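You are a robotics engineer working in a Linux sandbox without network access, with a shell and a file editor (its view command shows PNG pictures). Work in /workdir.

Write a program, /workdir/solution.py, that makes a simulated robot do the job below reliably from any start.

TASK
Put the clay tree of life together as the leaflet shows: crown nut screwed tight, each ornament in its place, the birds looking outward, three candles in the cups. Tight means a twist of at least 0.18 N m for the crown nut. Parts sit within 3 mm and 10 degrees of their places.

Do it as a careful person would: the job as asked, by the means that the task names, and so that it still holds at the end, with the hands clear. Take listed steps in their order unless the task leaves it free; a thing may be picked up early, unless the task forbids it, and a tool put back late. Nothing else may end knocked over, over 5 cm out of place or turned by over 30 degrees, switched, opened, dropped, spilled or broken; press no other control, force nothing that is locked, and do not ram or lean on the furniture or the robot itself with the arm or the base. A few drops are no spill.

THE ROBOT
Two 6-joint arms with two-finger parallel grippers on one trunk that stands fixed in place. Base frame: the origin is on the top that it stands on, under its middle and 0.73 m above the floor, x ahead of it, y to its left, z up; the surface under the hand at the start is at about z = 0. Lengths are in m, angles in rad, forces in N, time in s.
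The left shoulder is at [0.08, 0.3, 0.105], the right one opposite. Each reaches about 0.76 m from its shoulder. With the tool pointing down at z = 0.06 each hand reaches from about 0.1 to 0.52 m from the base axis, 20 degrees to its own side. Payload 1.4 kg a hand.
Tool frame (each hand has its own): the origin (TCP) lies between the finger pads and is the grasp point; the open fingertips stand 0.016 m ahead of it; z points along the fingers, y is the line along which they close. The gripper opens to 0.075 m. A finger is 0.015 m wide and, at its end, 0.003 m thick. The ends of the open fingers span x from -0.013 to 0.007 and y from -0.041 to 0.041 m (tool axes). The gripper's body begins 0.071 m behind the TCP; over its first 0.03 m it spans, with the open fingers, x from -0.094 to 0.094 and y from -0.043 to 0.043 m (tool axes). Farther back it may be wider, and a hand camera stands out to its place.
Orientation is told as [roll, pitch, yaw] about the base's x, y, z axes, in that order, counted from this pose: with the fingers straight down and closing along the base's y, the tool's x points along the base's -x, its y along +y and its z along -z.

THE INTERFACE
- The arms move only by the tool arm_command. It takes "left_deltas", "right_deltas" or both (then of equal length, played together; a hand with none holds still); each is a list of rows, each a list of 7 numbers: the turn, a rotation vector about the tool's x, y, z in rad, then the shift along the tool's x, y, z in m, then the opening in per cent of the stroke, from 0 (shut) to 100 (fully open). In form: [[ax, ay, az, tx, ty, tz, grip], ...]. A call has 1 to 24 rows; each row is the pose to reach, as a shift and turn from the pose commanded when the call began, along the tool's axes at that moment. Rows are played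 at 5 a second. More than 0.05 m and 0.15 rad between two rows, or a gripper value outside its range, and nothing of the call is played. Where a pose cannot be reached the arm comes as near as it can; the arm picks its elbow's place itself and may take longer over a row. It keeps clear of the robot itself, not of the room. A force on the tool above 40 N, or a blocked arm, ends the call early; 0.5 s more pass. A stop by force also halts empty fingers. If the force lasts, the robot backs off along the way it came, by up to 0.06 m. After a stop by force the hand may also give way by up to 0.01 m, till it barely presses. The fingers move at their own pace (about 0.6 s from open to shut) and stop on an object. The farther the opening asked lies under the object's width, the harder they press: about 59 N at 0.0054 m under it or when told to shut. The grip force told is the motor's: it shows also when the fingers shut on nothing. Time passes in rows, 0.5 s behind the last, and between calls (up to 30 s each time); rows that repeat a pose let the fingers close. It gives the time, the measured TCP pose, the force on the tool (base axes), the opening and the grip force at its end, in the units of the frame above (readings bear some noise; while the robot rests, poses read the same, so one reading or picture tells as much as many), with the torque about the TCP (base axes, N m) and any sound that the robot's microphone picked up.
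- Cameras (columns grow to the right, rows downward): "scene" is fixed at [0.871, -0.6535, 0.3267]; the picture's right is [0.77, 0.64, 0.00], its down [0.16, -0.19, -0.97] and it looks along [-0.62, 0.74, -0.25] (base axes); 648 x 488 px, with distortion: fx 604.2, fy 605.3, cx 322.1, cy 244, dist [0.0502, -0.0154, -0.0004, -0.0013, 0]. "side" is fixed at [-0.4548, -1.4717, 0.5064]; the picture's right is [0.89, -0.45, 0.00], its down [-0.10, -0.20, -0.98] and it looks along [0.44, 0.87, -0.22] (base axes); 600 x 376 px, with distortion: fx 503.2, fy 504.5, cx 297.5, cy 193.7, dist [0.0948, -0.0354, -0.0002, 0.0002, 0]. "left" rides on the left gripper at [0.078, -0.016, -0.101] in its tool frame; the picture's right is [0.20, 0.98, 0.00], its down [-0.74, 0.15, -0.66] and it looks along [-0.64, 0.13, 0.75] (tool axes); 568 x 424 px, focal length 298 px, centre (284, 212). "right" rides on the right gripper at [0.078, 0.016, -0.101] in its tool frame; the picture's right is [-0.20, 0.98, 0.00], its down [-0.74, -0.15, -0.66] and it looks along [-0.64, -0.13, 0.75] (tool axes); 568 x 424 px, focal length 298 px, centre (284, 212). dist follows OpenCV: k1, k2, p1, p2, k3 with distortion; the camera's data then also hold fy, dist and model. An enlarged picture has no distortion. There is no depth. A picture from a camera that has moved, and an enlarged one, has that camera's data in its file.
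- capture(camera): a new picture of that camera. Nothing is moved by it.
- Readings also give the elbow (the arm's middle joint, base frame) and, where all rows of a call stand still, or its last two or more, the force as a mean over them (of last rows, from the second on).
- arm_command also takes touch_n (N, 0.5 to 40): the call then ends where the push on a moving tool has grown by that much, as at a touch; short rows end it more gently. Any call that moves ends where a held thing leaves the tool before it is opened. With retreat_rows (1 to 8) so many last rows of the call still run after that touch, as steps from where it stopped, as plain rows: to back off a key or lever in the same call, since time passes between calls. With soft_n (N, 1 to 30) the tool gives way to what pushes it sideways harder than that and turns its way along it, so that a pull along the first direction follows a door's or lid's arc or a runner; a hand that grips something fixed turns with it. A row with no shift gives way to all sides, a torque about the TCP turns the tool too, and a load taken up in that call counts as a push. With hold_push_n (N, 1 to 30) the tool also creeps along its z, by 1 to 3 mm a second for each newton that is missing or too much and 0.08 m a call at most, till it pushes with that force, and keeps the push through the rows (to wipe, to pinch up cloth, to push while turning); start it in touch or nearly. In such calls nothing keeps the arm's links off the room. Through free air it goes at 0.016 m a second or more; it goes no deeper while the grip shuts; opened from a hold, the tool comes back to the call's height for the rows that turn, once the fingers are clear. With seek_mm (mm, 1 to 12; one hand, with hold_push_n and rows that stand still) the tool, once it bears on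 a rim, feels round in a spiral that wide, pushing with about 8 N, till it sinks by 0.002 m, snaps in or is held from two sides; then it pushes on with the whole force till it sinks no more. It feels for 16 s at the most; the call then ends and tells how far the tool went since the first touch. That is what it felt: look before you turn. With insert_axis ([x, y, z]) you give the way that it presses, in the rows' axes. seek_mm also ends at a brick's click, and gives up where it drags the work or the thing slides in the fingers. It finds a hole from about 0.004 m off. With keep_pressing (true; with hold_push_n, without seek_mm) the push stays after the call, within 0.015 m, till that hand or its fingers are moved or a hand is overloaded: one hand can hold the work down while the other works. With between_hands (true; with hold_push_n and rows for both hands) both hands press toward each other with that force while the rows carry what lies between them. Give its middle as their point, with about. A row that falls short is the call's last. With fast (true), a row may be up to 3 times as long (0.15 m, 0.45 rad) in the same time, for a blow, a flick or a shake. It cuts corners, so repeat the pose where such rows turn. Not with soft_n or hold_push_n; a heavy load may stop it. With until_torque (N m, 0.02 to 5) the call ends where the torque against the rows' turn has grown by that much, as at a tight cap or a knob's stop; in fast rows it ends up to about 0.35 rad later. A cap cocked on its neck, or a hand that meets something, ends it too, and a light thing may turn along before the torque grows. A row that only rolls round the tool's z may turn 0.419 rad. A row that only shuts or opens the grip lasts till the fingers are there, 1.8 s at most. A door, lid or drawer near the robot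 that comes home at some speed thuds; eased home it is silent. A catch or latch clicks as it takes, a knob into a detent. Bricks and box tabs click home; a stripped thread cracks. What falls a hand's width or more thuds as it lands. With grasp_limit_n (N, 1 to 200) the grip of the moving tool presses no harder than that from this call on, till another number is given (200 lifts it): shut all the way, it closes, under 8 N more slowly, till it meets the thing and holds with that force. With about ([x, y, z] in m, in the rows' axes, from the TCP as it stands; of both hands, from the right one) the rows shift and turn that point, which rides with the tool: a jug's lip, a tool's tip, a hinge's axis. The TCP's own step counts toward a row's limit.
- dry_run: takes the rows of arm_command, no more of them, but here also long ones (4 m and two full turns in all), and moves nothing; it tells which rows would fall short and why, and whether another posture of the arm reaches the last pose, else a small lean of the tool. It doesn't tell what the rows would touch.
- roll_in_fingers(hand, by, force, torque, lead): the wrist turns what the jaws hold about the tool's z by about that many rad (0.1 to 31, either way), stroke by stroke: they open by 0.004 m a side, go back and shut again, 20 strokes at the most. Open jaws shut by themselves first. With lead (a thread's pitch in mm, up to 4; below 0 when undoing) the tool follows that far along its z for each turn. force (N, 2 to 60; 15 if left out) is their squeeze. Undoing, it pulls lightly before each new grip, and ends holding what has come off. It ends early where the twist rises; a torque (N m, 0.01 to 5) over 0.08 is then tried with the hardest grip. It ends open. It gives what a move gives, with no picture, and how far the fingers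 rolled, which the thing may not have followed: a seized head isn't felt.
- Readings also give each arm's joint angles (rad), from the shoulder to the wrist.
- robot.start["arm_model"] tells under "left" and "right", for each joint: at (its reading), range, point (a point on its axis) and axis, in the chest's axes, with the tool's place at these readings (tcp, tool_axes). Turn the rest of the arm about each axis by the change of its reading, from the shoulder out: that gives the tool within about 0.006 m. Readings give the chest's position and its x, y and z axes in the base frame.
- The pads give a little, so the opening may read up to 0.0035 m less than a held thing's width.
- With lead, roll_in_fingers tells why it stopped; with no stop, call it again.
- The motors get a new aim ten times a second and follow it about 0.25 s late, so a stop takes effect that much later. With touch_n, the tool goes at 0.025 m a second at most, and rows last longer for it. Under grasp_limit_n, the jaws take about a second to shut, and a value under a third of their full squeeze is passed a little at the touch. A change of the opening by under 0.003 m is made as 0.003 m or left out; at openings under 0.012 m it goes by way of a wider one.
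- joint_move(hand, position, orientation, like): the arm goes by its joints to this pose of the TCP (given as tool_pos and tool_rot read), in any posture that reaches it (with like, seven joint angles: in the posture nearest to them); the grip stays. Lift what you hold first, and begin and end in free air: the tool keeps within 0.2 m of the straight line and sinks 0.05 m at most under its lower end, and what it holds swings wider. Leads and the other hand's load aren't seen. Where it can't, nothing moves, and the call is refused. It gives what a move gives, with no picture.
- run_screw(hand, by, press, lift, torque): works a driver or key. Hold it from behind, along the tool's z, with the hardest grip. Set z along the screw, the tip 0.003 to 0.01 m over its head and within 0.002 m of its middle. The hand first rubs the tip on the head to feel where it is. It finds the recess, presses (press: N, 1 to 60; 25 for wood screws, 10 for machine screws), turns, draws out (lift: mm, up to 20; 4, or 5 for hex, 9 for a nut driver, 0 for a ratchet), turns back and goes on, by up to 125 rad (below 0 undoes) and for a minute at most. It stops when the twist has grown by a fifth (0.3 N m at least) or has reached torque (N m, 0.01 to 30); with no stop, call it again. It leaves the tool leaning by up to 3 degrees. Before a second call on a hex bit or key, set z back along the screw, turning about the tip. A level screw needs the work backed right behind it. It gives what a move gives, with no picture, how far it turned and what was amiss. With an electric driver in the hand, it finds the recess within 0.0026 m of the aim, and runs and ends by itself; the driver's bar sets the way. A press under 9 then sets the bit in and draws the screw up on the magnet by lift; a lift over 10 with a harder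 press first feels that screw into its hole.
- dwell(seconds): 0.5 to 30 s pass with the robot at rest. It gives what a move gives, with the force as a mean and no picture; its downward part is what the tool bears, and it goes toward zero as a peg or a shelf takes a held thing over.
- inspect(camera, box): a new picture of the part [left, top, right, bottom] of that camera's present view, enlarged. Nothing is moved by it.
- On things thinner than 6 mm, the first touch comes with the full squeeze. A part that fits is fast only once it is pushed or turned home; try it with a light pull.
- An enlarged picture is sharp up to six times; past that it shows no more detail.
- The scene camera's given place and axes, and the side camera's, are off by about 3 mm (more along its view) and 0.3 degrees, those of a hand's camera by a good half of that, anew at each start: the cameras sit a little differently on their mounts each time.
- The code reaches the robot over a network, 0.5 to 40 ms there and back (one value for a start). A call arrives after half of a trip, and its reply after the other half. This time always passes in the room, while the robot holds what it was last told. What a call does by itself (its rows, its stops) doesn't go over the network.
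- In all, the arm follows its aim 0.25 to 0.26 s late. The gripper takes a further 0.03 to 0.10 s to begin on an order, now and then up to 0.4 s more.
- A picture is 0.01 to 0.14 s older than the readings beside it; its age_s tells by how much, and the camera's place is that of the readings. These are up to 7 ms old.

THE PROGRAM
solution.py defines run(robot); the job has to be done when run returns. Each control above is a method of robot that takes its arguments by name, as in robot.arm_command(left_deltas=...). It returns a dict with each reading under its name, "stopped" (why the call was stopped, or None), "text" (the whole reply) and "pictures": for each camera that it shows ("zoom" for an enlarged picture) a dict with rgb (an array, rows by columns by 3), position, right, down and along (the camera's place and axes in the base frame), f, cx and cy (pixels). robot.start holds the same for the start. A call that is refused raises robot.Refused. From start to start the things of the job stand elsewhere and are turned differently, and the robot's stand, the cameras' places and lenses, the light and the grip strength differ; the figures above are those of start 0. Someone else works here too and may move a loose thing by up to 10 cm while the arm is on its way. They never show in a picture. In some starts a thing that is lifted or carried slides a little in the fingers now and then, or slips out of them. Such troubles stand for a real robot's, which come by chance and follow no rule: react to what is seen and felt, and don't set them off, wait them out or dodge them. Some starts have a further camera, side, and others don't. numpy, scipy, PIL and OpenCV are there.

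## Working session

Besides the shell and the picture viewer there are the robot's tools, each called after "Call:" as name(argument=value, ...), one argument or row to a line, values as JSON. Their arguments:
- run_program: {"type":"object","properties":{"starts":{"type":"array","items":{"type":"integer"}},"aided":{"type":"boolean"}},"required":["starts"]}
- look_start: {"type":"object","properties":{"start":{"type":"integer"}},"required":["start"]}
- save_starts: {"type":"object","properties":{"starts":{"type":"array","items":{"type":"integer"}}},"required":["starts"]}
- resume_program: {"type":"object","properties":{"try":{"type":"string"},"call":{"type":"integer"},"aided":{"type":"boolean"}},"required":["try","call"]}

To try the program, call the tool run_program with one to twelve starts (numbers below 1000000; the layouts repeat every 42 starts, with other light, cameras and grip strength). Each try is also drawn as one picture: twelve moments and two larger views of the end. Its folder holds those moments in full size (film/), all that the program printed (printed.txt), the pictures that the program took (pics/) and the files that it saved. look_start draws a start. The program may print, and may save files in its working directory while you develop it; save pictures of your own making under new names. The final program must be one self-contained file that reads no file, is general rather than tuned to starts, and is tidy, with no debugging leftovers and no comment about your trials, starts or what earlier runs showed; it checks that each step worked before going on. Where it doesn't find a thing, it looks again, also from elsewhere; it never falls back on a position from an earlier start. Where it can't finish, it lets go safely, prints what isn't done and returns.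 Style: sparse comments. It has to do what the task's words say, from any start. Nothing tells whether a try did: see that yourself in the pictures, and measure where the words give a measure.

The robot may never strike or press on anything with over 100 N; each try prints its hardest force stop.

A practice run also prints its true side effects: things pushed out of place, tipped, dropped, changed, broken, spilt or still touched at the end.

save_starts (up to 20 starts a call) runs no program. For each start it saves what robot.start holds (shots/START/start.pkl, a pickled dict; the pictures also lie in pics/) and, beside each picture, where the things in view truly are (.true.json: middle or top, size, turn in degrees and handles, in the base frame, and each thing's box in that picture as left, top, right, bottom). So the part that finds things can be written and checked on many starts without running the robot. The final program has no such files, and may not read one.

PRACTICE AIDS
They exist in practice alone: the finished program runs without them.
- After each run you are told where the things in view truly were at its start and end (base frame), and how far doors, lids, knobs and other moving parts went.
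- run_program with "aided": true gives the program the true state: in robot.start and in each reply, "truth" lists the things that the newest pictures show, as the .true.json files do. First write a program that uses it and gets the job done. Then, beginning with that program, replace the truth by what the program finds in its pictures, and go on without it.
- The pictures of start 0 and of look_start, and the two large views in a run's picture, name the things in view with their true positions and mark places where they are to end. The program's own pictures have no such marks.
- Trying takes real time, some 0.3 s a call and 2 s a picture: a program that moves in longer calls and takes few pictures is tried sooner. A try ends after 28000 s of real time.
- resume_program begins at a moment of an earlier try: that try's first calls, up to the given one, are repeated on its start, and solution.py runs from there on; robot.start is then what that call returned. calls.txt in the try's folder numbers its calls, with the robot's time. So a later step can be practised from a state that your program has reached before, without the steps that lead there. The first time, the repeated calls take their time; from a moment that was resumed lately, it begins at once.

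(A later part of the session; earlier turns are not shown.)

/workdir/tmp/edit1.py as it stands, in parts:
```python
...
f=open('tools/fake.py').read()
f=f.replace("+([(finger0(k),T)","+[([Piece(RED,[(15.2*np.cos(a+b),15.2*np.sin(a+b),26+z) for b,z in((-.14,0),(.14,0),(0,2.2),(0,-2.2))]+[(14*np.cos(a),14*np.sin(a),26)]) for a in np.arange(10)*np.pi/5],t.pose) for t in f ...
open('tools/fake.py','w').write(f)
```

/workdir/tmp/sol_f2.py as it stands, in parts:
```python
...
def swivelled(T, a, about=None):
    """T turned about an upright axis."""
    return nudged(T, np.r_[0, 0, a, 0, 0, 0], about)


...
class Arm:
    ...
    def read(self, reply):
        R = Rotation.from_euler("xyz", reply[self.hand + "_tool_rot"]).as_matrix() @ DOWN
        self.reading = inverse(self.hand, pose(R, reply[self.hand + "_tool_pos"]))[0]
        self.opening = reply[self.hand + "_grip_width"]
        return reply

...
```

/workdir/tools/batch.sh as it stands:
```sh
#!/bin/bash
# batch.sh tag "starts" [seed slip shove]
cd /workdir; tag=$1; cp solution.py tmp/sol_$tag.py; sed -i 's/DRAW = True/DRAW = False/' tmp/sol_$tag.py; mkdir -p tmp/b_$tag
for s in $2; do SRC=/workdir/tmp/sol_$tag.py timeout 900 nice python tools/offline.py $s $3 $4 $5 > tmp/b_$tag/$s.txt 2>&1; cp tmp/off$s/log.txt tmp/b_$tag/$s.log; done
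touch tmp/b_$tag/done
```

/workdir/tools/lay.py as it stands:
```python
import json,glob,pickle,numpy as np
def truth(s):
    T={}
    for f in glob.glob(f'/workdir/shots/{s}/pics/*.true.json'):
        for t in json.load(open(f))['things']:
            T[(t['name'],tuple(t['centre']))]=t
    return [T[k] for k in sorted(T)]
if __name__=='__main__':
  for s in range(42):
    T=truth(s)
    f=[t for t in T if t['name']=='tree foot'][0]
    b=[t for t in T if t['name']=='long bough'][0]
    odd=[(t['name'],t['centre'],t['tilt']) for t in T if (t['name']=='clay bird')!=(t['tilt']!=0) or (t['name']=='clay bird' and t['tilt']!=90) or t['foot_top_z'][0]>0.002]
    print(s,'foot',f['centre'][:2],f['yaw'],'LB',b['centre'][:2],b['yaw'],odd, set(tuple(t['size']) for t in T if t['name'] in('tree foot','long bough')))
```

```bash
cd /workdir && sed -n 80,140p tools/harness.py; diff tmp/src_029/h_hands.py src/h_hands.py | tail -70
```

```text
        r = f(*a, **k)
        if after: after(r, *a, **k)
        return r
    setattr(cls, name, g)
def stamp(job): return f'[call {job.robot.n} t {job.robot.t:.0f} real {time.time() - T00:.0f}]'
def tiltof(G): return round(angle(G[:3, 2], -EZ) / DEG)
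for _n in ('begin', 'fill', 'stand_foot', 'screw', 'straighten', 'review', 'recover'):
    traced(Job, _n, lambda job, place, _n=_n: (log(_n.upper(), place.name, stamp(job)), save_state(job, _n + '_' + place.name)))
traced(Job, 'carry', lambda job, leg: log('  carry', leg.thing.kind.name, leg.thing.centre * 1e3, 'tilt', round(angle(leg.thing.pose[:3, 2], EZ) / DEG), leg.arm.hand, 'cost', round(leg.cost, 2), 'w', leg.width * 1e3, 'in part', tiltof(leg.grasp), 'on table', tiltof(leg.thing.pose @ leg.grasp), '->', leg.end.name, leg.end.pose[:3, 3] * 1e3, stamp(job)))
traced(Job, 'choose_stand', None, lambda r, job: log('  stand', job.foot.pose[:3, 3] * 1e3, round(heading(job.foot.pose) / DEG), '->', job.steps[0].seat[:3, 3] * 1e3, round(heading(job.steps[0].seat) / DEG)))
traced(Job, 'bear', None, lambda r, job, arm, goal, h, *a, **k: log('    bear', round(h * 1e3, 1), 'off', (arm.load.pose[:3, 3] - goal[:3, 3] - h * EZ) * 1e3, 'tilt', round(angle(arm.load.pose[:3, 2], goal[:3, 2]) / DEG, 1), 'F', arm.reply[arm.hand + '_ft_force'], 'w', round(arm.opening * 1e3, 1)))
traced(Job, 'fit_load', None, lambda r, job, arm, *a: log('    !! SLID' if r > 0.007 else '    load off', round(r * 1e3, 1)) if r > 0.004 else None)
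traced(Job, 'post', None, lambda r, job, arm, point, *a: log('    post', len(r), ((r[-1].tool @ r[-1].lens)[:3, 3] - point) * 1e3, 'own', ((arm.tool @ arm.lens)[:3, 3] - point) * 1e3, stamp(job)))
traced(Job, 'best_stroke', None, lambda r, job, thing, *a: log('    stroke', r[0].hand, 'w', r[2] * 1e3, 'tilt', tiltof(r[1]), 'by', round(r[3] / DEG)))
traced(Job, 'swivel', None, lambda r, job, arm, start, axis, a0, a, *_, **k: log('    swivel', round(a / DEG), 'off', gap(swivelled(start, a, axis), arm.tool)[3:] * 1e3, 'F', arm.reply[arm.hand + '_ft_force'], 'T', arm.reply[arm.hand + '_wrist_torque'], 'z', round(arm.tool[2, 3] * 1e3, 1)) if a else None)
traced(Job, 'nut_dots', None, lambda r, job, *a: log('    dots', round(abs(r), 3), round(np.angle(r) / DEG / 10, 1), 'tree', round(heading(job.foot.pose) / DEG, 1), job.foot.pose[:2, 3] * 1e3))
traced(Job, 'thread_left', None, lambda r, job, *a: log('    thread left', round(r * 1e3, 2), stamp(job)))
for _n in ('search', 'find_foot', 'learn_both', 'lay_aside', 'check', 'set_down', 'insert', 'descend'): traced(Job, _n, lambda job, *a, _n=_n: log('   ', _n, stamp(job)))
traced(Job, 'search', None, lambda r, job, *a: log('   searched: missing', [k.name for k in job.missing()], 'unsure', [t.kind.name for t in job.things if t.glimpse], stamp(job)))
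_pinch = Hands.pinch
def pinch(arm, width, squeeze):
    try: _pinch(arm, width, squeeze)
    finally: log('    pinch', round(width * 1e3, 1), '->', round(arm.opening * 1e3, 1), arm.reply[arm.hand + '_gripper_force'])
Hands.pinch = staticmethod(pinch)
TROUBLES = []; MAXT = 8
def _tinit(self, *a):
    TROUBLES.append(type(self))
    if TROUBLES.count(Trouble) > MAXT: log('ABORT', *a); JOB.reviewed = True
    Exception.__init__(self, *a); log('  !! TROUBLE', type(self).__name__, *a, [f.name for f in traceback.extract_stack()[-7:-1] if f.name != 'g'], stamp(JOB))
Trouble.__init__ = _tinit
def setup(robot):
    global JOB
    JOB = job = Job(Counted(robot))
    if STATE: load_state(job, pickle.loads(zlib.decompress(base64.b64decode(STATE))))
    return job
def run(robot):
    job = setup(robot)
    try: job.work()
    finally:
        job.finish(); save_state(job, 'end'); print(stamp(job), 'pics', job.robot.pics)
>         """Shifts that set a thing free: straight up, or sideways where the tree hangs over it."""
>         def free(away, things, start=0 * EZ):
>             clear = distances(things, thing.balls + start + np.linspace(0, 1, 10)[:, None, None] * away, 0.0)
>             return clear.min() > min(clear[0], 0.005) - 0.0015
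> 
>         up, tree = self.rise_for(thing) * EZ, [t for t in self.standing(thing) if t.host]
>         if free(up, tree):
>             return [up]
>         sideways = np.c_[disc(0, 0, 0.055), np.full(12, 0.006)]
>         return [d for d in sideways if free(d, self.standing(thing)) and free(up, tree, d)] or [up]
> 
115c127,128
<         rise = self.rise_for(thing)
---
>         hold, things = [Hold(grasp, width, 0)], self.obstacles(thing)
>         away = min(self.exits(thing), key=lambda d: self.costs(arm, hold, thing.pose[None], d, things).min())
121c134,136
<         self.bear(arm, thing.pose, rise, 0.5)
---
>         self.bear(arm, thing.pose, away[2], 0.5)
>         if away[:2].any():
>             self.bear(arm, shifted(thing.pose, away), -away[2])
128a144,146
>         if len(views) == 1:
>             unmoved = self.fit(views, thing, 50 * belief, reaches)
>             fit = unmoved if unmoved.score > fit.score - 0.08 else fit
145c163
<         return self.costs(arm, [Hold(inv(arm.held), arm.opening, 0)], poses, rise, self.obstacles(arm.load))[0]
---
>         return self.costs(arm, [Hold(inv(arm.held), arm.opening, 0)], poses, rise * EZ, self.obstacles(arm.load))[0]
177a196,199
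>     def unwatched(self, arm, point):
>         """The cost of working at a point too near to the other arm's base for that arm to watch."""
>         return np.clip(50 * (0.33 - norm((point - BASE[self.other(arm).hand])[:2])), 0, 2.5)
> 
290c312
<             cost = self.costs(arm, kind.holds, shifted(thing.pose, -sink * EZ) @ yaws, sink, things) + self.unease(kind.holds)[:, None]
---
>             cost = self.costs(arm, kind.holds, shifted(thing.pose, -sink * EZ) @ yaws, sink * EZ, things) + self.unease(kind.holds)[:, None]
294a317
>             merit -= 0.5 * self.unwatched(arm, thing.centre)
381c404
<                 self.swivel(arm, start, axis, by, 0)
---
>                 self.swivel(arm, shifted(start, nut.pose[:3, 3] - axis), nut.pose[:3, 3], by, 0)
385,386c408,409
<         """One stroke in short steps with the hardest grip, bearing down so that the foot holds on the table.
<         Tells whether the nut has come to a stand on its thread, so that the fingers slip or the tree turns along."""
---
>         """One stroke in short steps. Once the nut lags behind a light grip, the hardest one takes over and bears down, so
>         that the foot holds on the table. Tells whether the nut then stands, so that the fingers slip or the tree turns along."""
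388,389c411,412
<         self.pinch(arm, width, 200)
<         dots, twist, stands = self.nut_dots(arm, place), 0.0, 0
---
>         self.pinch(arm, width, 10)
>         dots, twist, stands, hard = self.nut_dots(arm, place), 0.0, 0, False
392c415
<                 self.swivel(arm, shifted(start, -0.006 * EZ), axis, a, b, 0.6, free=False)
---
>                 self.swivel(arm, shifted(start, -(0.006 if hard else 0.003) * EZ), axis, a, b, 0.6, free=False)
396c419,420
<                 stands += abs(np.angle(dots / before)) / 10 < 0.4 * (a - b) if clear else torque > 0.3
---
>                 share = abs(np.angle(dots / before)) / 10 / (a - b) if clear else 0.5 * (torque < 0.3)
>                 stands += hard and share < 0.4
398a423,425
>                 if share < 0.6 and not hard:
>                     hard = True
>                     self.pinch(arm, width, 200)
```

```bash
cd /workdir && grep -n "nut" tools/*.py | grep -v harness | cut -c1-330; sed -n 456,1155p tmp/off21/log.txt | grep  "dots\|pinch\|thread left" | cut -c1-100 | sed -n 45,85p
```

```text
tools/fake.py:6:_N={'tree foot':'foot','long bough':'long bough','short bough':'short bough','clay pomegranate':'pomegranate','clay cactus':'cactus','clay flower':['pink flower','orange flower'],'clay bird':['teal bird','yellow bird'],'purple candle':'candle','trunk bead':'bead','crown nut':'crown nut'}
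tools/fake.py:53:        for sh,T in [([slab(GREY,[(0,2),(3,2),(151.5,259),(148.5,259)],-210.5,210.5)] if t.kind.name=='leaflet' else t.kind.shape,t.pose) for t in f.things]+[([Piece(RED,[(15.2*np.cos(a+b),15.2*np.sin(a+b),26+z) for b,z in((-.14,0),(.14,0),(0,2.2),(0,-2.2))]+[(14*np.cos(a),14*np.sin(a),26)]) for a in np.arange(1
tools/fake.py:73:            if m in('long bough','bead','short bough','crown nut'):
tools/fake.py:74:                if n=='foot': yield t,t.pose@pose(None,[0,0,{'long bough':.0505,'bead':.0763,'short bough':.1122,'crown nut':max(.1382,.144-f.turned/2/np.pi*.001)}[m]])
tools/fake.py:76:                for p in {'long bough':[(.135,0,.038),(-.135,0,.038)],'crown nut':[(0,0,.018)]}.get(n,[]): yield t,t.pose@pose(None,p)
tools/fake.py:101:            if t.kind.name=='crown nut' and t.host:
tools/offline.py:14:    if p.name=='crown nut': p.seat[2,3]=.1382
tools/runs.py:16:        if p.name in('foot','crown nut'): p.seat=seat
    pinch 30.0 -> 30.0 0
    dots 0.157 16.7 tree -75.0 [ 347.8 -348.2]
    dots 0.16 4.8 tree -75.0 [ 347.8 -348.2]
    dots 0.157 -7.7 tree -74.9 [ 347.8 -348.2]
    dots 0.159 17.0 tree -75.0 [ 347.8 -348.1]
    dots 0.157 4.5 tree -74.9 [ 347.8 -348.1]
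    dots 0.156 -7.2 tree -75.1 [ 347.8 -348.1]
    dots 0.157 16.3 tree -74.9 [ 347.7 -348. ]
    dots 0.154 4.6 tree -75.0 [ 347.8 -348. ]
    dots 0.15 -7.6 tree -75.0 [ 347.8 -348.1]
    dots 0.154 16.6 tree -75.0 [ 347.9 -348.1]
    dots 0.156 4.7 tree -75.0 [ 347.9 -347.9]
    thread left 0.15 [call 613 t 790 real 74]
    pinch 30.0 -> 30.1 0
    dots 0.156 5.2 tree -75.0 [ 347.8 -348.3]
    dots 0.153 -7.5 tree -74.9 [ 347.8 -348.2]
    dots 0.151 16.8 tree -74.9 [ 347.8 -348.2]
    dots 0.153 4.7 tree -74.9 [ 347.7 -348.2]
    dots 0.155 -7.4 tree -74.9 [ 347.7 -348.1]
    dots 0.154 16.6 tree -75.0 [ 347.7 -348.1]
    dots 0.154 4.5 tree -75.0 [ 347.7 -348. ]
    dots 0.154 -7.3 tree -75.0 [ 347.8 -348. ]
    dots 0.152 16.5 tree -75.0 [ 347.7 -347.9]
    dots 0.156 4.6 tree -75.0 [ 347.9 -348.1]
    dots 0.154 -7.5 tree -75.0 [ 347.9 -347.9]
    thread left 0.04 [call 640 t 814 real 77]
    pinch 30.0 -> 30.0 0
    dots 0.158 -7.1 tree -75.0 [ 347.8 -348.3]
    dots 0.157 16.9 tree -75.0 [ 347.7 -348.3]
    dots 0.16 4.9 tree -75.0 [ 347.7 -348.2]
    dots 0.159 -7.4 tree -74.9 [ 347.8 -348.1]
    dots 0.157 16.6 tree -74.9 [ 347.7 -348.1]
    dots 0.158 5.0 tree -75.0 [ 347.7 -348.1]
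    dots 0.156 -7.3 tree -75.0 [ 347.8 -348.1]
    dots 0.156 16.8 tree -75.0 [ 347.8 -348. ]
    dots 0.16 4.9 tree -75.0 [ 347.8 -348. ]
    dots 0.158 -7.2 tree -75.0 [ 347.8 -347.8]
    dots 0.156 17.0 tree -75.0 [ 347.9 -348. ]
    thread left 0.01 [call 667 t 838 real 79]
    pinch 30.0 -> 30.0 0
    dots 0.159 16.8 tree -75.0 [ 347.7 -348.3]
```

```bash
cd /workdir && sed -n 95,112p tools/fake.py | cut -c1-400; sed -n 456,1155p tmp/off21/log.txt | grep  "dots\|pinch\|thread left" | cut -c1-100 | sed -n 86,125p; for r in runs/029_start44 runs/029_start55; do grep -n "dots\|pinch\|thread left\|swivel" $r/log.txt | awk '/thread left/{c++} {print}' | tail -n 150 | grep -A60 "thread left 0\.[0-9]* " | cut -c1-130 | head -70; done
```

```text
        R=swing(t.pose[:3,:3]@unit(u),EZ)@t.pose[:3,:3]; f.carry(t,shifted(k.resting(R),[c[0],c[1],0]))
    def go(f,a,T,grip=None):
        q,room=inverse(a.hand,T); q=np.clip(q,JOINT_LOW,JOINT_HIGH); lag=FRICTION_LAG; q=q+f.rng.normal(size=6)*6e-4*(np.abs(T-a.cmd).max()>1e-9); a.cmd=T
        a.reading=np.clip(a.reading,q-lag,q+lag); stop=None
        if a.held:
            t,G=a.held; before=heading(t.pose); f.carry(t,a.tool@G)
            if t.kind.name=='crown nut' and t.host:
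                f.turned+=wrap(before-heading(t.pose)); over=f.turned-5.8*2*np.pi
                t.pose=pose(spin(2,heading(t.pose)),[*t.host.pose[:2,3],max(.1382,.144-f.turned/2/np.pi*.001)])
                if over>0:
                    f.turned-=over
                    if f.squeeze>25: P=t.pose; f.carry(t.host,swivelled(t.host.pose,-over)); t.pose=P; f.tight=True; f.twist=0.38
            if f.rng.random()<f.slip and a.tool[2,3]>0.06 and not t.host:
                if f.rng.random()<0.3: f.release(a,True); a.opening=0; stop='the held thing left the tool'
                else: d=f.rng.uniform(.003,.018); a.held=(t,nudged(G,np.r_[0,f.rng.normal()*.04,0,d*unit(a.tool[2,:3]*[-1,0,-1])],np.zeros(3))); f.events.append(('slid',t.kind.name,round(d*1e3),f.calls))
        elif grip and f.rng.random()<f.shove:
            t=min([t for t in f.things if t.kind.colour is not None and t.host is None],key=lambda t:norm(t.centre-a.tool[:3,3]))
            for _ in range(20):
    dots 0.16 4.9 tree -75.0 [ 347.7 -348.2]
    dots 0.157 -7.3 tree -74.9 [ 347.7 -348.2]
    dots 0.158 16.5 tree -74.9 [ 347.8 -348.2]
    dots 0.161 4.5 tree -74.9 [ 347.7 -348.1]
    dots 0.157 -7.3 tree -75.0 [ 347.8 -348.1]
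    dots 0.159 16.7 tree -75.0 [ 347.8 -348.1]
    dots 0.161 4.8 tree -75.0 [ 347.8 -348. ]
    dots 0.162 -7.2 tree -75.0 [ 347.9 -348.1]
    dots 0.161 16.7 tree -75.0 [ 347.9 -347.9]
    dots 0.157 4.5 tree -75.0 [ 347.8 -347.9]
    thread left 0.03 [call 694 t 862 real 82]
    pinch 30.0 -> 30.1 0
    dots 0.154 5.1 tree -75.0 [ 347.8 -348.2]
    dots 0.156 -7.2 tree -75.0 [ 347.8 -348.2]
    dots 0.152 17.1 tree -75.0 [ 347.7 -348.2]
    dots 0.156 4.7 tree -74.9 [ 347.8 -348.1]
    dots 0.154 -7.2 tree -75.0 [ 347.7 -348.1]
    dots 0.153 16.9 tree -74.9 [ 347.8 -348.1]
    dots 0.156 5.0 tree -75.0 [ 347.8 -348. ]
    dots 0.156 -7.2 tree -75.0 [ 347.7 -348. ]
    dots 0.154 16.8 tree -74.9 [ 347.8 -348. ]
    dots 0.154 5.0 tree -75.0 [ 347.9 -348.2]
    dots 0.156 -7.2 tree -75.0 [ 347.9 -348. ]
    thread left 0.05 [call 721 t 886 real 85]
    pinch 30.0 -> 30.0 0
    dots 0.161 -7.0 tree -75.0 [ 347.9 -348.2]
    dots 0.155 17.2 tree -75.0 [ 347.7 -348.2]
    dots 0.157 5.1 tree -75.0 [ 347.7 -348.2]
    dots 0.158 -7.3 tree -74.9 [ 347.8 -348.1]
    dots 0.158 17.0 tree -75.0 [ 347.7 -348.1]
    dots 0.156 5.0 tree -74.9 [ 347.8 -348.1]
    dots 0.16 -6.9 tree -75.0 [ 347.8 -348.1]
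    dots 0.161 16.9 tree -75.0 [ 347.8 -348. ]
    dots 0.16 5.0 tree -75.0 [ 347.8 -348. ]
    dots 0.161 -6.9 tree -75.0 [ 347.8 -348. ]
    dots 0.161 17.0 tree -75.0 [ 347.9 -347.9]
    thread left 0.03 [call 748 t 910 real 87]
    pinch 30.0 -> 30.0 0
    dots 0.157 16.9 tree -75.0 [ 347.8 -348.3]
    dots 0.162 5.1 tree -75.0 [ 347.8 -348.2]
624:    thread left 0.78 [call 701 t 1097 real 1544]
625:    pinch 30.0 -> 28.1 57.7
628:    dots 0.112 -6.7 tree -87.5 [312.   16.8]
629:    swivel -11 off [-1.2  0.8  3.4] F [2.5, -3.0, 5.1] T [0.13, 0.19, 0.03] z 161.4
632:    dots 0.107 -16.7 tree -87.3 [310.1  17.4]
633:    swivel -23 off [-0.9  0.6  3.1] F [0.4, -2.0, 5.0] T [0.08, 0.01, 0.01] z 161.2
636:    dots 0.091 9.2 tree -88.0 [310.3  16.8]
637:    swivel -34 off [-0.8  0.6  2.9] F [-0.6, -3.3, 5.9] T [-0.04, 0.0, 0.02] z 160.9
640:    dots 0.104 -2.1 tree -87.7 [310.1  17.5]
641:    swivel -45 off [-0.7  0.6  2.9] F [0.8, -1.3, 4.7] T [-0.23, 0.17, 0.06] z 160.9
644:    dots 0.098 -13.2 tree -87.8 [310.3  18. ]
645:    swivel -57 off [-0.3  0.3  3. ] F [1.2, -1.1, 5.6] T [-0.06, 0.03, 0.05] z 161.0
648:    dots 0.101 11.2 tree -87.7 [310.7  18.2]
649:    swivel -68 off [0.2 0.4 2.7] F [-2.3, -4.2, 1.4] T [0.17, -0.18, 0.05] z 160.7
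652:    dots 0.1 0.4 tree -87.8 [310.7  18. ]
653:    swivel -80 off [ 0.7 -0.2  2.5] F [-1.6, -2.9, 3.6] T [-0.05, 0.04, 0.04] z 160.5
656:    dots 0.105 -11.8 tree -87.9 [311.   17.9]
657:    swivel -91 off [ 0.7 -0.1  2.8] F [-2.7, -3.2, 3.4] T [-0.03, -0.01, 0.06] z 160.9
660:    dots 0.103 12.7 tree -87.9 [311.   18.3]
661:    swivel -102 off [ 1.1 -0.   2.8] F [-0.7, -2.6, 0.0] T [0.02, -0.09, 0.04] z 160.9
664:    dots 0.105 0.3 tree -87.5 [311.1  18.2]
665:    swivel -114 off [ 1.5 -0.6  2.7] F [-1.9, -1.5, 2.1] T [-0.06, -0.06, 0.06] z 160.8
668:    dots 0.095 -10.9 tree -87.8 [311.7  18.2]
669:    swivel -125 off [0.9 0.  2.8] F [0.4, -2.4, 2.7] T [-0.13, 0.18, 0.08] z 160.8
672:    dots 0.103 13.5 tree -87.9 [311.4  18.7]
677:    thread left 0.27 [call 731 t 1127 real 1645]
678:    pinch 30.0 -> 28.5 57.9
681:    dots 0.125 16.0 tree -87.5 [312.   17.3]
682:    swivel -11 off [-1.4  2.1  5.2] F [1.0, -1.4, 4.2] T [0.12, 0.0, 0.02] z 162.8
685:    dots 0.128 6.1 tree -87.4 [310.3  18. ]
686:    swivel -23 off [-0.7  1.8  4.7] F [-1.1, -2.0, 6.6] T [-0.06, -0.14, 0.05] z 162.3
689:    dots 0.111 -4.8 tree -88.0 [310.6  16.5]
690:    swivel -34 off [0.2 1.1 5.1] F [0.5, 0.0, 3.2] T [-0.1, -0.04, 0.02] z 162.6
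693:    dots 0.109 -15.1 tree -87.9 [310.7  16.7]
694:    swivel -45 off [0.2 1.3 5. ] F [-0.3, -1.8, 5.5] T [-0.13, 0.03, 0.09] z 162.5
697:    dots 0.107 8.3 tree -87.9 [310.5  17.9]
698:    swivel -57 off [1.  0.9 4.9] F [-1.1, -1.1, 4.5] T [0.01, -0.15, 0.05] z 162.5
701:    dots 0.1 -3.5 tree -87.7 [310.9  18. ]
702:    swivel -68 off [1.3 1.1 4.4] F [-1.9, -1.5, 3.1] T [-0.17, -0.05, 0.04] z 162.0
705:    dots 0.106 -14.5 tree -87.7 [311.1  18.1]
706:    swivel -80 off [1.4 0.7 4.3] F [-1.8, -3.1, 4.1] T [-0.01, 0.1, 0.07] z 161.9
709:    dots 0.111 8.8 tree -87.7 [310.8  18.4]
710:    swivel -91 off [2.  0.4 4.5] F [-3.3, -4.4, 5.6] T [0.09, 0.0, 0.06] z 162.1
713:    dots 0.109 -2.5 tree -87.8 [311.1  18.3]
714:    swivel -102 off [ 2.2 -0.   4.5] F [-1.0, -2.8, 2.9] T [-0.12, 0.09, 0.08] z 162.0
717:    dots 0.105 -14.4 tree -87.5 [311.   18.3]
718:    swivel -114 off [ 2.8 -0.5  4.3] F [-0.1, -2.4, 3.7] T [-0.03, 0.08, 0.12] z 161.9
721:    dots 0.104 10.9 tree -87.9 [311.5  18.2]
722:    swivel -125 off [ 2.5 -0.5  4.3] F [-0.9, -1.4, 3.8] T [-0.06, 0.13, 0.15] z 161.9
725:    dots 0.103 -0.1 tree -88.1 [311.3  19. ]
730:    thread left 0.0 [call 761 t 1158 real 1743]
731:    pinch 30.0 -> 28.9 58.1
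734:    dots 0.118 -0.1 tree -87.7 [311.6  17.9]
735:    swivel -11 off [-1.4 -0.   5.5] F [1.5, -3.5, 6.5] T [0.01, -0.12, 0.18] z 162.8
738:    dots 0.114 -7.2 tree -87.8 [310.3  18.8]
739:    swivel -23 off [-1.4  1.6  5. ] F [0.0, -3.3, 6.2] T [0.14, -0.26, 0.16] z 162.2
742:    dots 0.101 -10.9 tree -88.9 [310.2  17.9]
743:    swivel -34 off [-2.   4.3  4.9] F [0.6, -2.2, 7.2] T [-0.28, 0.11, 0.42] z 162.2
746:    dots 0.101 -15.9 tree -93.3 [308.7  19.9]
747:    swivel -45 off [-2.   6.2  5. ] F [0.4, -1.0, 2.8] T [0.02, -0.1, 0.44] z 162.3
750:    dots 0.109 17.0 tree -100.5 [308.7  23.6]
756:    pinch 8.6 -> 8.9 36.7
796:    pinch 8.6 -> 9.2 11.1
797:    swivel -39 off [ 1.3 -1.4  1.7] F [-0.1, -2.2, 1.4] T [-0.01, -0.02, 0.03] z 179.8
806:    pinch 14.0 -> 13.7 11.7
807:    swivel -109 off [-1.8 -2.7  1.7] F [-1.3, -1.3, -1.4] T [0.01, 0.01, -0.01] z 175.4
816:    pinch 8.6 -> 8.9 37.8
853:    pinch 14.0 -> 13.7 15.6
854:    swivel -100 off [-0.6  0.2 -0.3] F [-1.0, -0.3, -1.2] T [-0.01, -0.02, 0.04] z 174.5
863:    pinch 14.0 -> 13.7 13.9
605:    thread left 0.75 [call 624 t 948 real 1465]
606:    pinch 30.0 -> 28.6 55.8
609:    dots 0.12 -16.7 tree -98.2 [286.6 179.4]
610:    swivel -12 off [-1.5 -0.1  6.2] F [2.4, -3.9, 4.3] T [0.08, 0.08, -0.01] z 163.7
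613:    dots 0.113 8.9 tree -98.2 [286.2 178.4]
614:    swivel -23 off [-1.6  0.1  6. ] F [-0.2, -5.3, 5.5] T [0.06, -0.05, 0.02] z 163.5
617:    dots 0.099 -1.2 tree -98.3 [285.9 177.8]
618:    swivel -34 off [-2.1  0.8  5.7] F [-0.7, -6.3, 7.4] T [-0.01, -0.13, 0.02] z 163.2
621:    dots 0.098 -10.9 tree -99.7 [285.2 178.4]
622:    swivel -46 off [-3.4  2.8  5.9] F [-2.5, -4.8, 5.6] T [0.02, -0.1, 0.06] z 163.4
625:    dots 0.099 -17.3 tree -103.7 [284.  180.3]
626:    swivel -58 off [-2.7  2.6  5.9] F [-3.5, -2.7, 2.9] T [0.1, -0.16, 0.05] z 163.4
629:    dots 0.1 8.0 tree -104.0 [284.8 180.9]
630:    swivel -69 off [-3.7  4.4  5.5] F [-4.7, -4.2, 3.4] T [-0.15, -0.11, 0.09] z 163.0
633:    dots 0.102 -1.5 tree -105.7 [284.  183.5]
634:    swivel -80 off [-3.9  6.   5.6] F [-3.5, -1.4, 2.1] T [-0.25, -0.16, 0.06] z 163.1
637:    dots 0.099 -11.0 tree -107.0 [283.9 185.1]
638:    swivel -92 off [-3.7  6.5  5.7] F [-3.2, -1.0, 2.1] T [-0.25, -0.27, 0.05] z 163.2
641:    dots 0.09 13.4 tree -107.5 [284.  185.5]
642:    swivel -104 off [-3.2  7.9  6.3] F [-2.9, 0.2, 2.5] T [-0.32, -0.26, 0.08] z 163.8
645:    dots 0.101 3.5 tree -108.8 [284.6 187. ]
646:    swivel -115 off [-0.3  8.4  6.8] F [-1.0, 1.6, 3.0] T [-0.44, 0.02, 0.06] z 164.3
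649:    dots 0.101 -5.4 tree -111.4 [288.2 188.1]
653:    thread left 0.79 [call 651 t 976 real 1567]
654:    pinch 30.0 -> 28.6 55.9
657:    dots 0.132 6.2 tree -108.0 [282.5 190.3]
658:    swivel -12 off [-1.8 -0.7  4.6] F [1.4, -4.2, 5.0] T [0.13, 0.08, 0.05] z 162.1
661:    dots 0.124 -4.8 tree -107.9 [281.6 189.9]
662:    swivel -23 off [-1.6 -0.8  4.6] F [0.7, -5.8, 5.6] T [0.18, 0.0, 0.03] z 162.2
665:    dots 0.124 -14.1 tree -107.7 [281.7 188.8]
666:    swivel -34 off [-2.  -0.5  4.4] F [-1.0, -6.0, 5.4] T [0.08, -0.05, 0.05] z 161.9
669:    dots 0.101 10.4 tree -108.5 [281.5 188.5]
670:    swivel -46 off [-2.2  0.9  4.4] F [-1.3, -4.3, 4.8] T [0.12, -0.09, 0.03] z 162.0
673:    dots 0.105 0.7 tree -109.4 [281.3 190.5]
674:    swivel -58 off [-1.7  0.4  4.1] F [-1.3, -2.4, 5.5] T [-0.09, -0.05, 0.04] z 161.6
677:    dots 0.089 -9.6 tree -109.7 [281.6 190. ]
678:    swivel -69 off [-1.2  1.   3.9] F [-3.8, -5.6, 2.4] T [0.14, -0.21, 0.08] z 161.4
681:    dots 0.1 15.5 tree -111.0 [282.6 191.3]
682:    swivel -80 off [-1.2  1.1  4.1] F [-3.0, -4.4, 3.2] T [-0.18, -0.05, 0.05] z 161.6
685:    dots 0.093 3.9 tree -111.2 [283.4 191.8]
686:    swivel -92 off [-1.7  2.   4.4] F [-3.0, -2.2, 3.4] T [-0.27, 0.01, 0.07] z 161.9
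689:    dots 0.084 -7.3 tree -112.0 [282.7 192.4]
690:    swivel -104 off [-1.6  2.7  4.4] F [-3.6, -2.7, 1.8] T [-0.1, -0.36, 0.06] z 161.9
693:    dots 0.102 17.5 tree -112.3 [282.8 192.7]
694:    swivel -115 off [-1.3  3.4  4.5] F [-2.9, -1.3, 2.7] T [-0.39, -0.04, 0.06] z 162.1
697:    dots 0.113 6.7 tree -112.1 [283.8 193.6]
701:    thread left 0.19 [call 678 t 1006 real 1666]
702:    pinch 30.0 -> 28.6 56.3
705:    dots 0.124 -9.4 tree -111.4 [280.7 196. ]
706:    swivel -12 off [-2.  -0.3  5.3] F [0.9, -5.5, 6.7] T [0.15, -0.18, -0.02] z 162.2
709:    dots 0.119 16.1 tree -111.5 [280.3 195.6]
710:    swivel -23 off [-2.3 -0.2  5.1] F [-1.2, -6.0, 6.1] T [0.06, -0.19, -0.01] z 162.0
713:    dots 0.106 5.8 tree -111.6 [279.9 195. ]
714:    swivel -34 off [-4.4  1.4  4.9] F [-1.8, -3.9, 5.3] T [0.02, -0.28, 0.02] z 161.8
717:    dots 0.107 -0.9 tree -115.1 [277.7 196.5]
718:    swivel -46 off [-3.7  1.9  4.9] F [-2.9, -5.8, 3.8] T [0.08, -0.17, 0.06] z 161.8
721:    dots 0.097 -12.0 tree -116.5 [277.8 195.9]
722:    swivel -58 off [-4.   3.5  5.1] F [-2.4, -2.6, 0.8] T [0.06, -0.28, 0.09] z 162.0
725:    dots 0.103 16.2 tree -118.6 [278.3 198.8]
726:    swivel -69 off [-4.3  4.5  4.4] F [-2.8, -3.7, 4.1] T [-0.16, -0.21, 0.07] z 161.4
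729:    dots 0.1 6.8 tree -119.6 [277.4 199.3]
730:    swivel -80 off [-4.3  5.7  4.7] F [-5.7, -3.3, 2.3] T [-0.09, -0.27, 0.05] z 161.7
733:    dots 0.098 -4.2 tree -120.5 [278.1 201.3]
734:    swivel -92 off [-4.3  6.4  4.8] F [-3.6, -1.6, 3.2] T [-0.37, -0.28, 0.04] z 161.7
737:    dots 0.091 -14.0 tree -121.2 [279.  202.4]
738:    swivel -104 off [-3.5  8.6  5. ] F [-2.7, 1.8, 3.5] T [-0.49, -0.16, 0.04] z 161.9
741:    dots 0.104 11.2 tree -122.9 [280.3 204.5]
742:    swivel -115 off [-0.1  8.3  6.1] F [-0.9, 1.2, 3.5] T [-0.45, -0.09, 0.07] z 163.1
745:    dots 0.1 2.8 tree -125.5 [283.1 204.9]
749:    thread left 0.2 [call 705 t 1035 real 1773]
```

```bash
cd /workdir && python - <<'EOF'
s=open('tools/fake.py').read()
old="f.tight=True; f.twist=0.38\n"
assert s.count(old)==1
s=s.replace(old,old+"                    else: t.pose=swivelled(t.pose,over); a.held=(t,inv(a.tool)@t.pose)\n")
open('tools/fake.py','w').write(s)
EOF
nohup tools/batch.sh f1 "13 21 5 17 23 27 37 25 32 0 1 2 3 4 6 7 8 9 10 11 12 14 15 16 18 19 20 22 24 26 28 29 30 31 33 34 35 36 38 39 40 41" > /dev/null 2>&1 &
sleep 420; grep -h "RESULT\|HITS" tmp/b_f1/*.txt
```

```text
HITS 0 []
RESULT 13 OK [] True
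HITS 0 []
RESULT 17 OK [] True
HITS 0 []
RESULT 21 OK [] True
HITS 0 []
RESULT 5 OK [] True
```

```bash
cd /workdir && cp -r src tmp/src_030 && (nohup bash -c 'for i in $(seq 1 40); do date; free -m | sed -n 2p; ps -eo pid,pcpu,rss,cmd --sort=-pcpu | head -8 | cut -c1-120; sleep 180; done' > tmp/watch.txt 2>&1 &)
```

```text
(no output)
```

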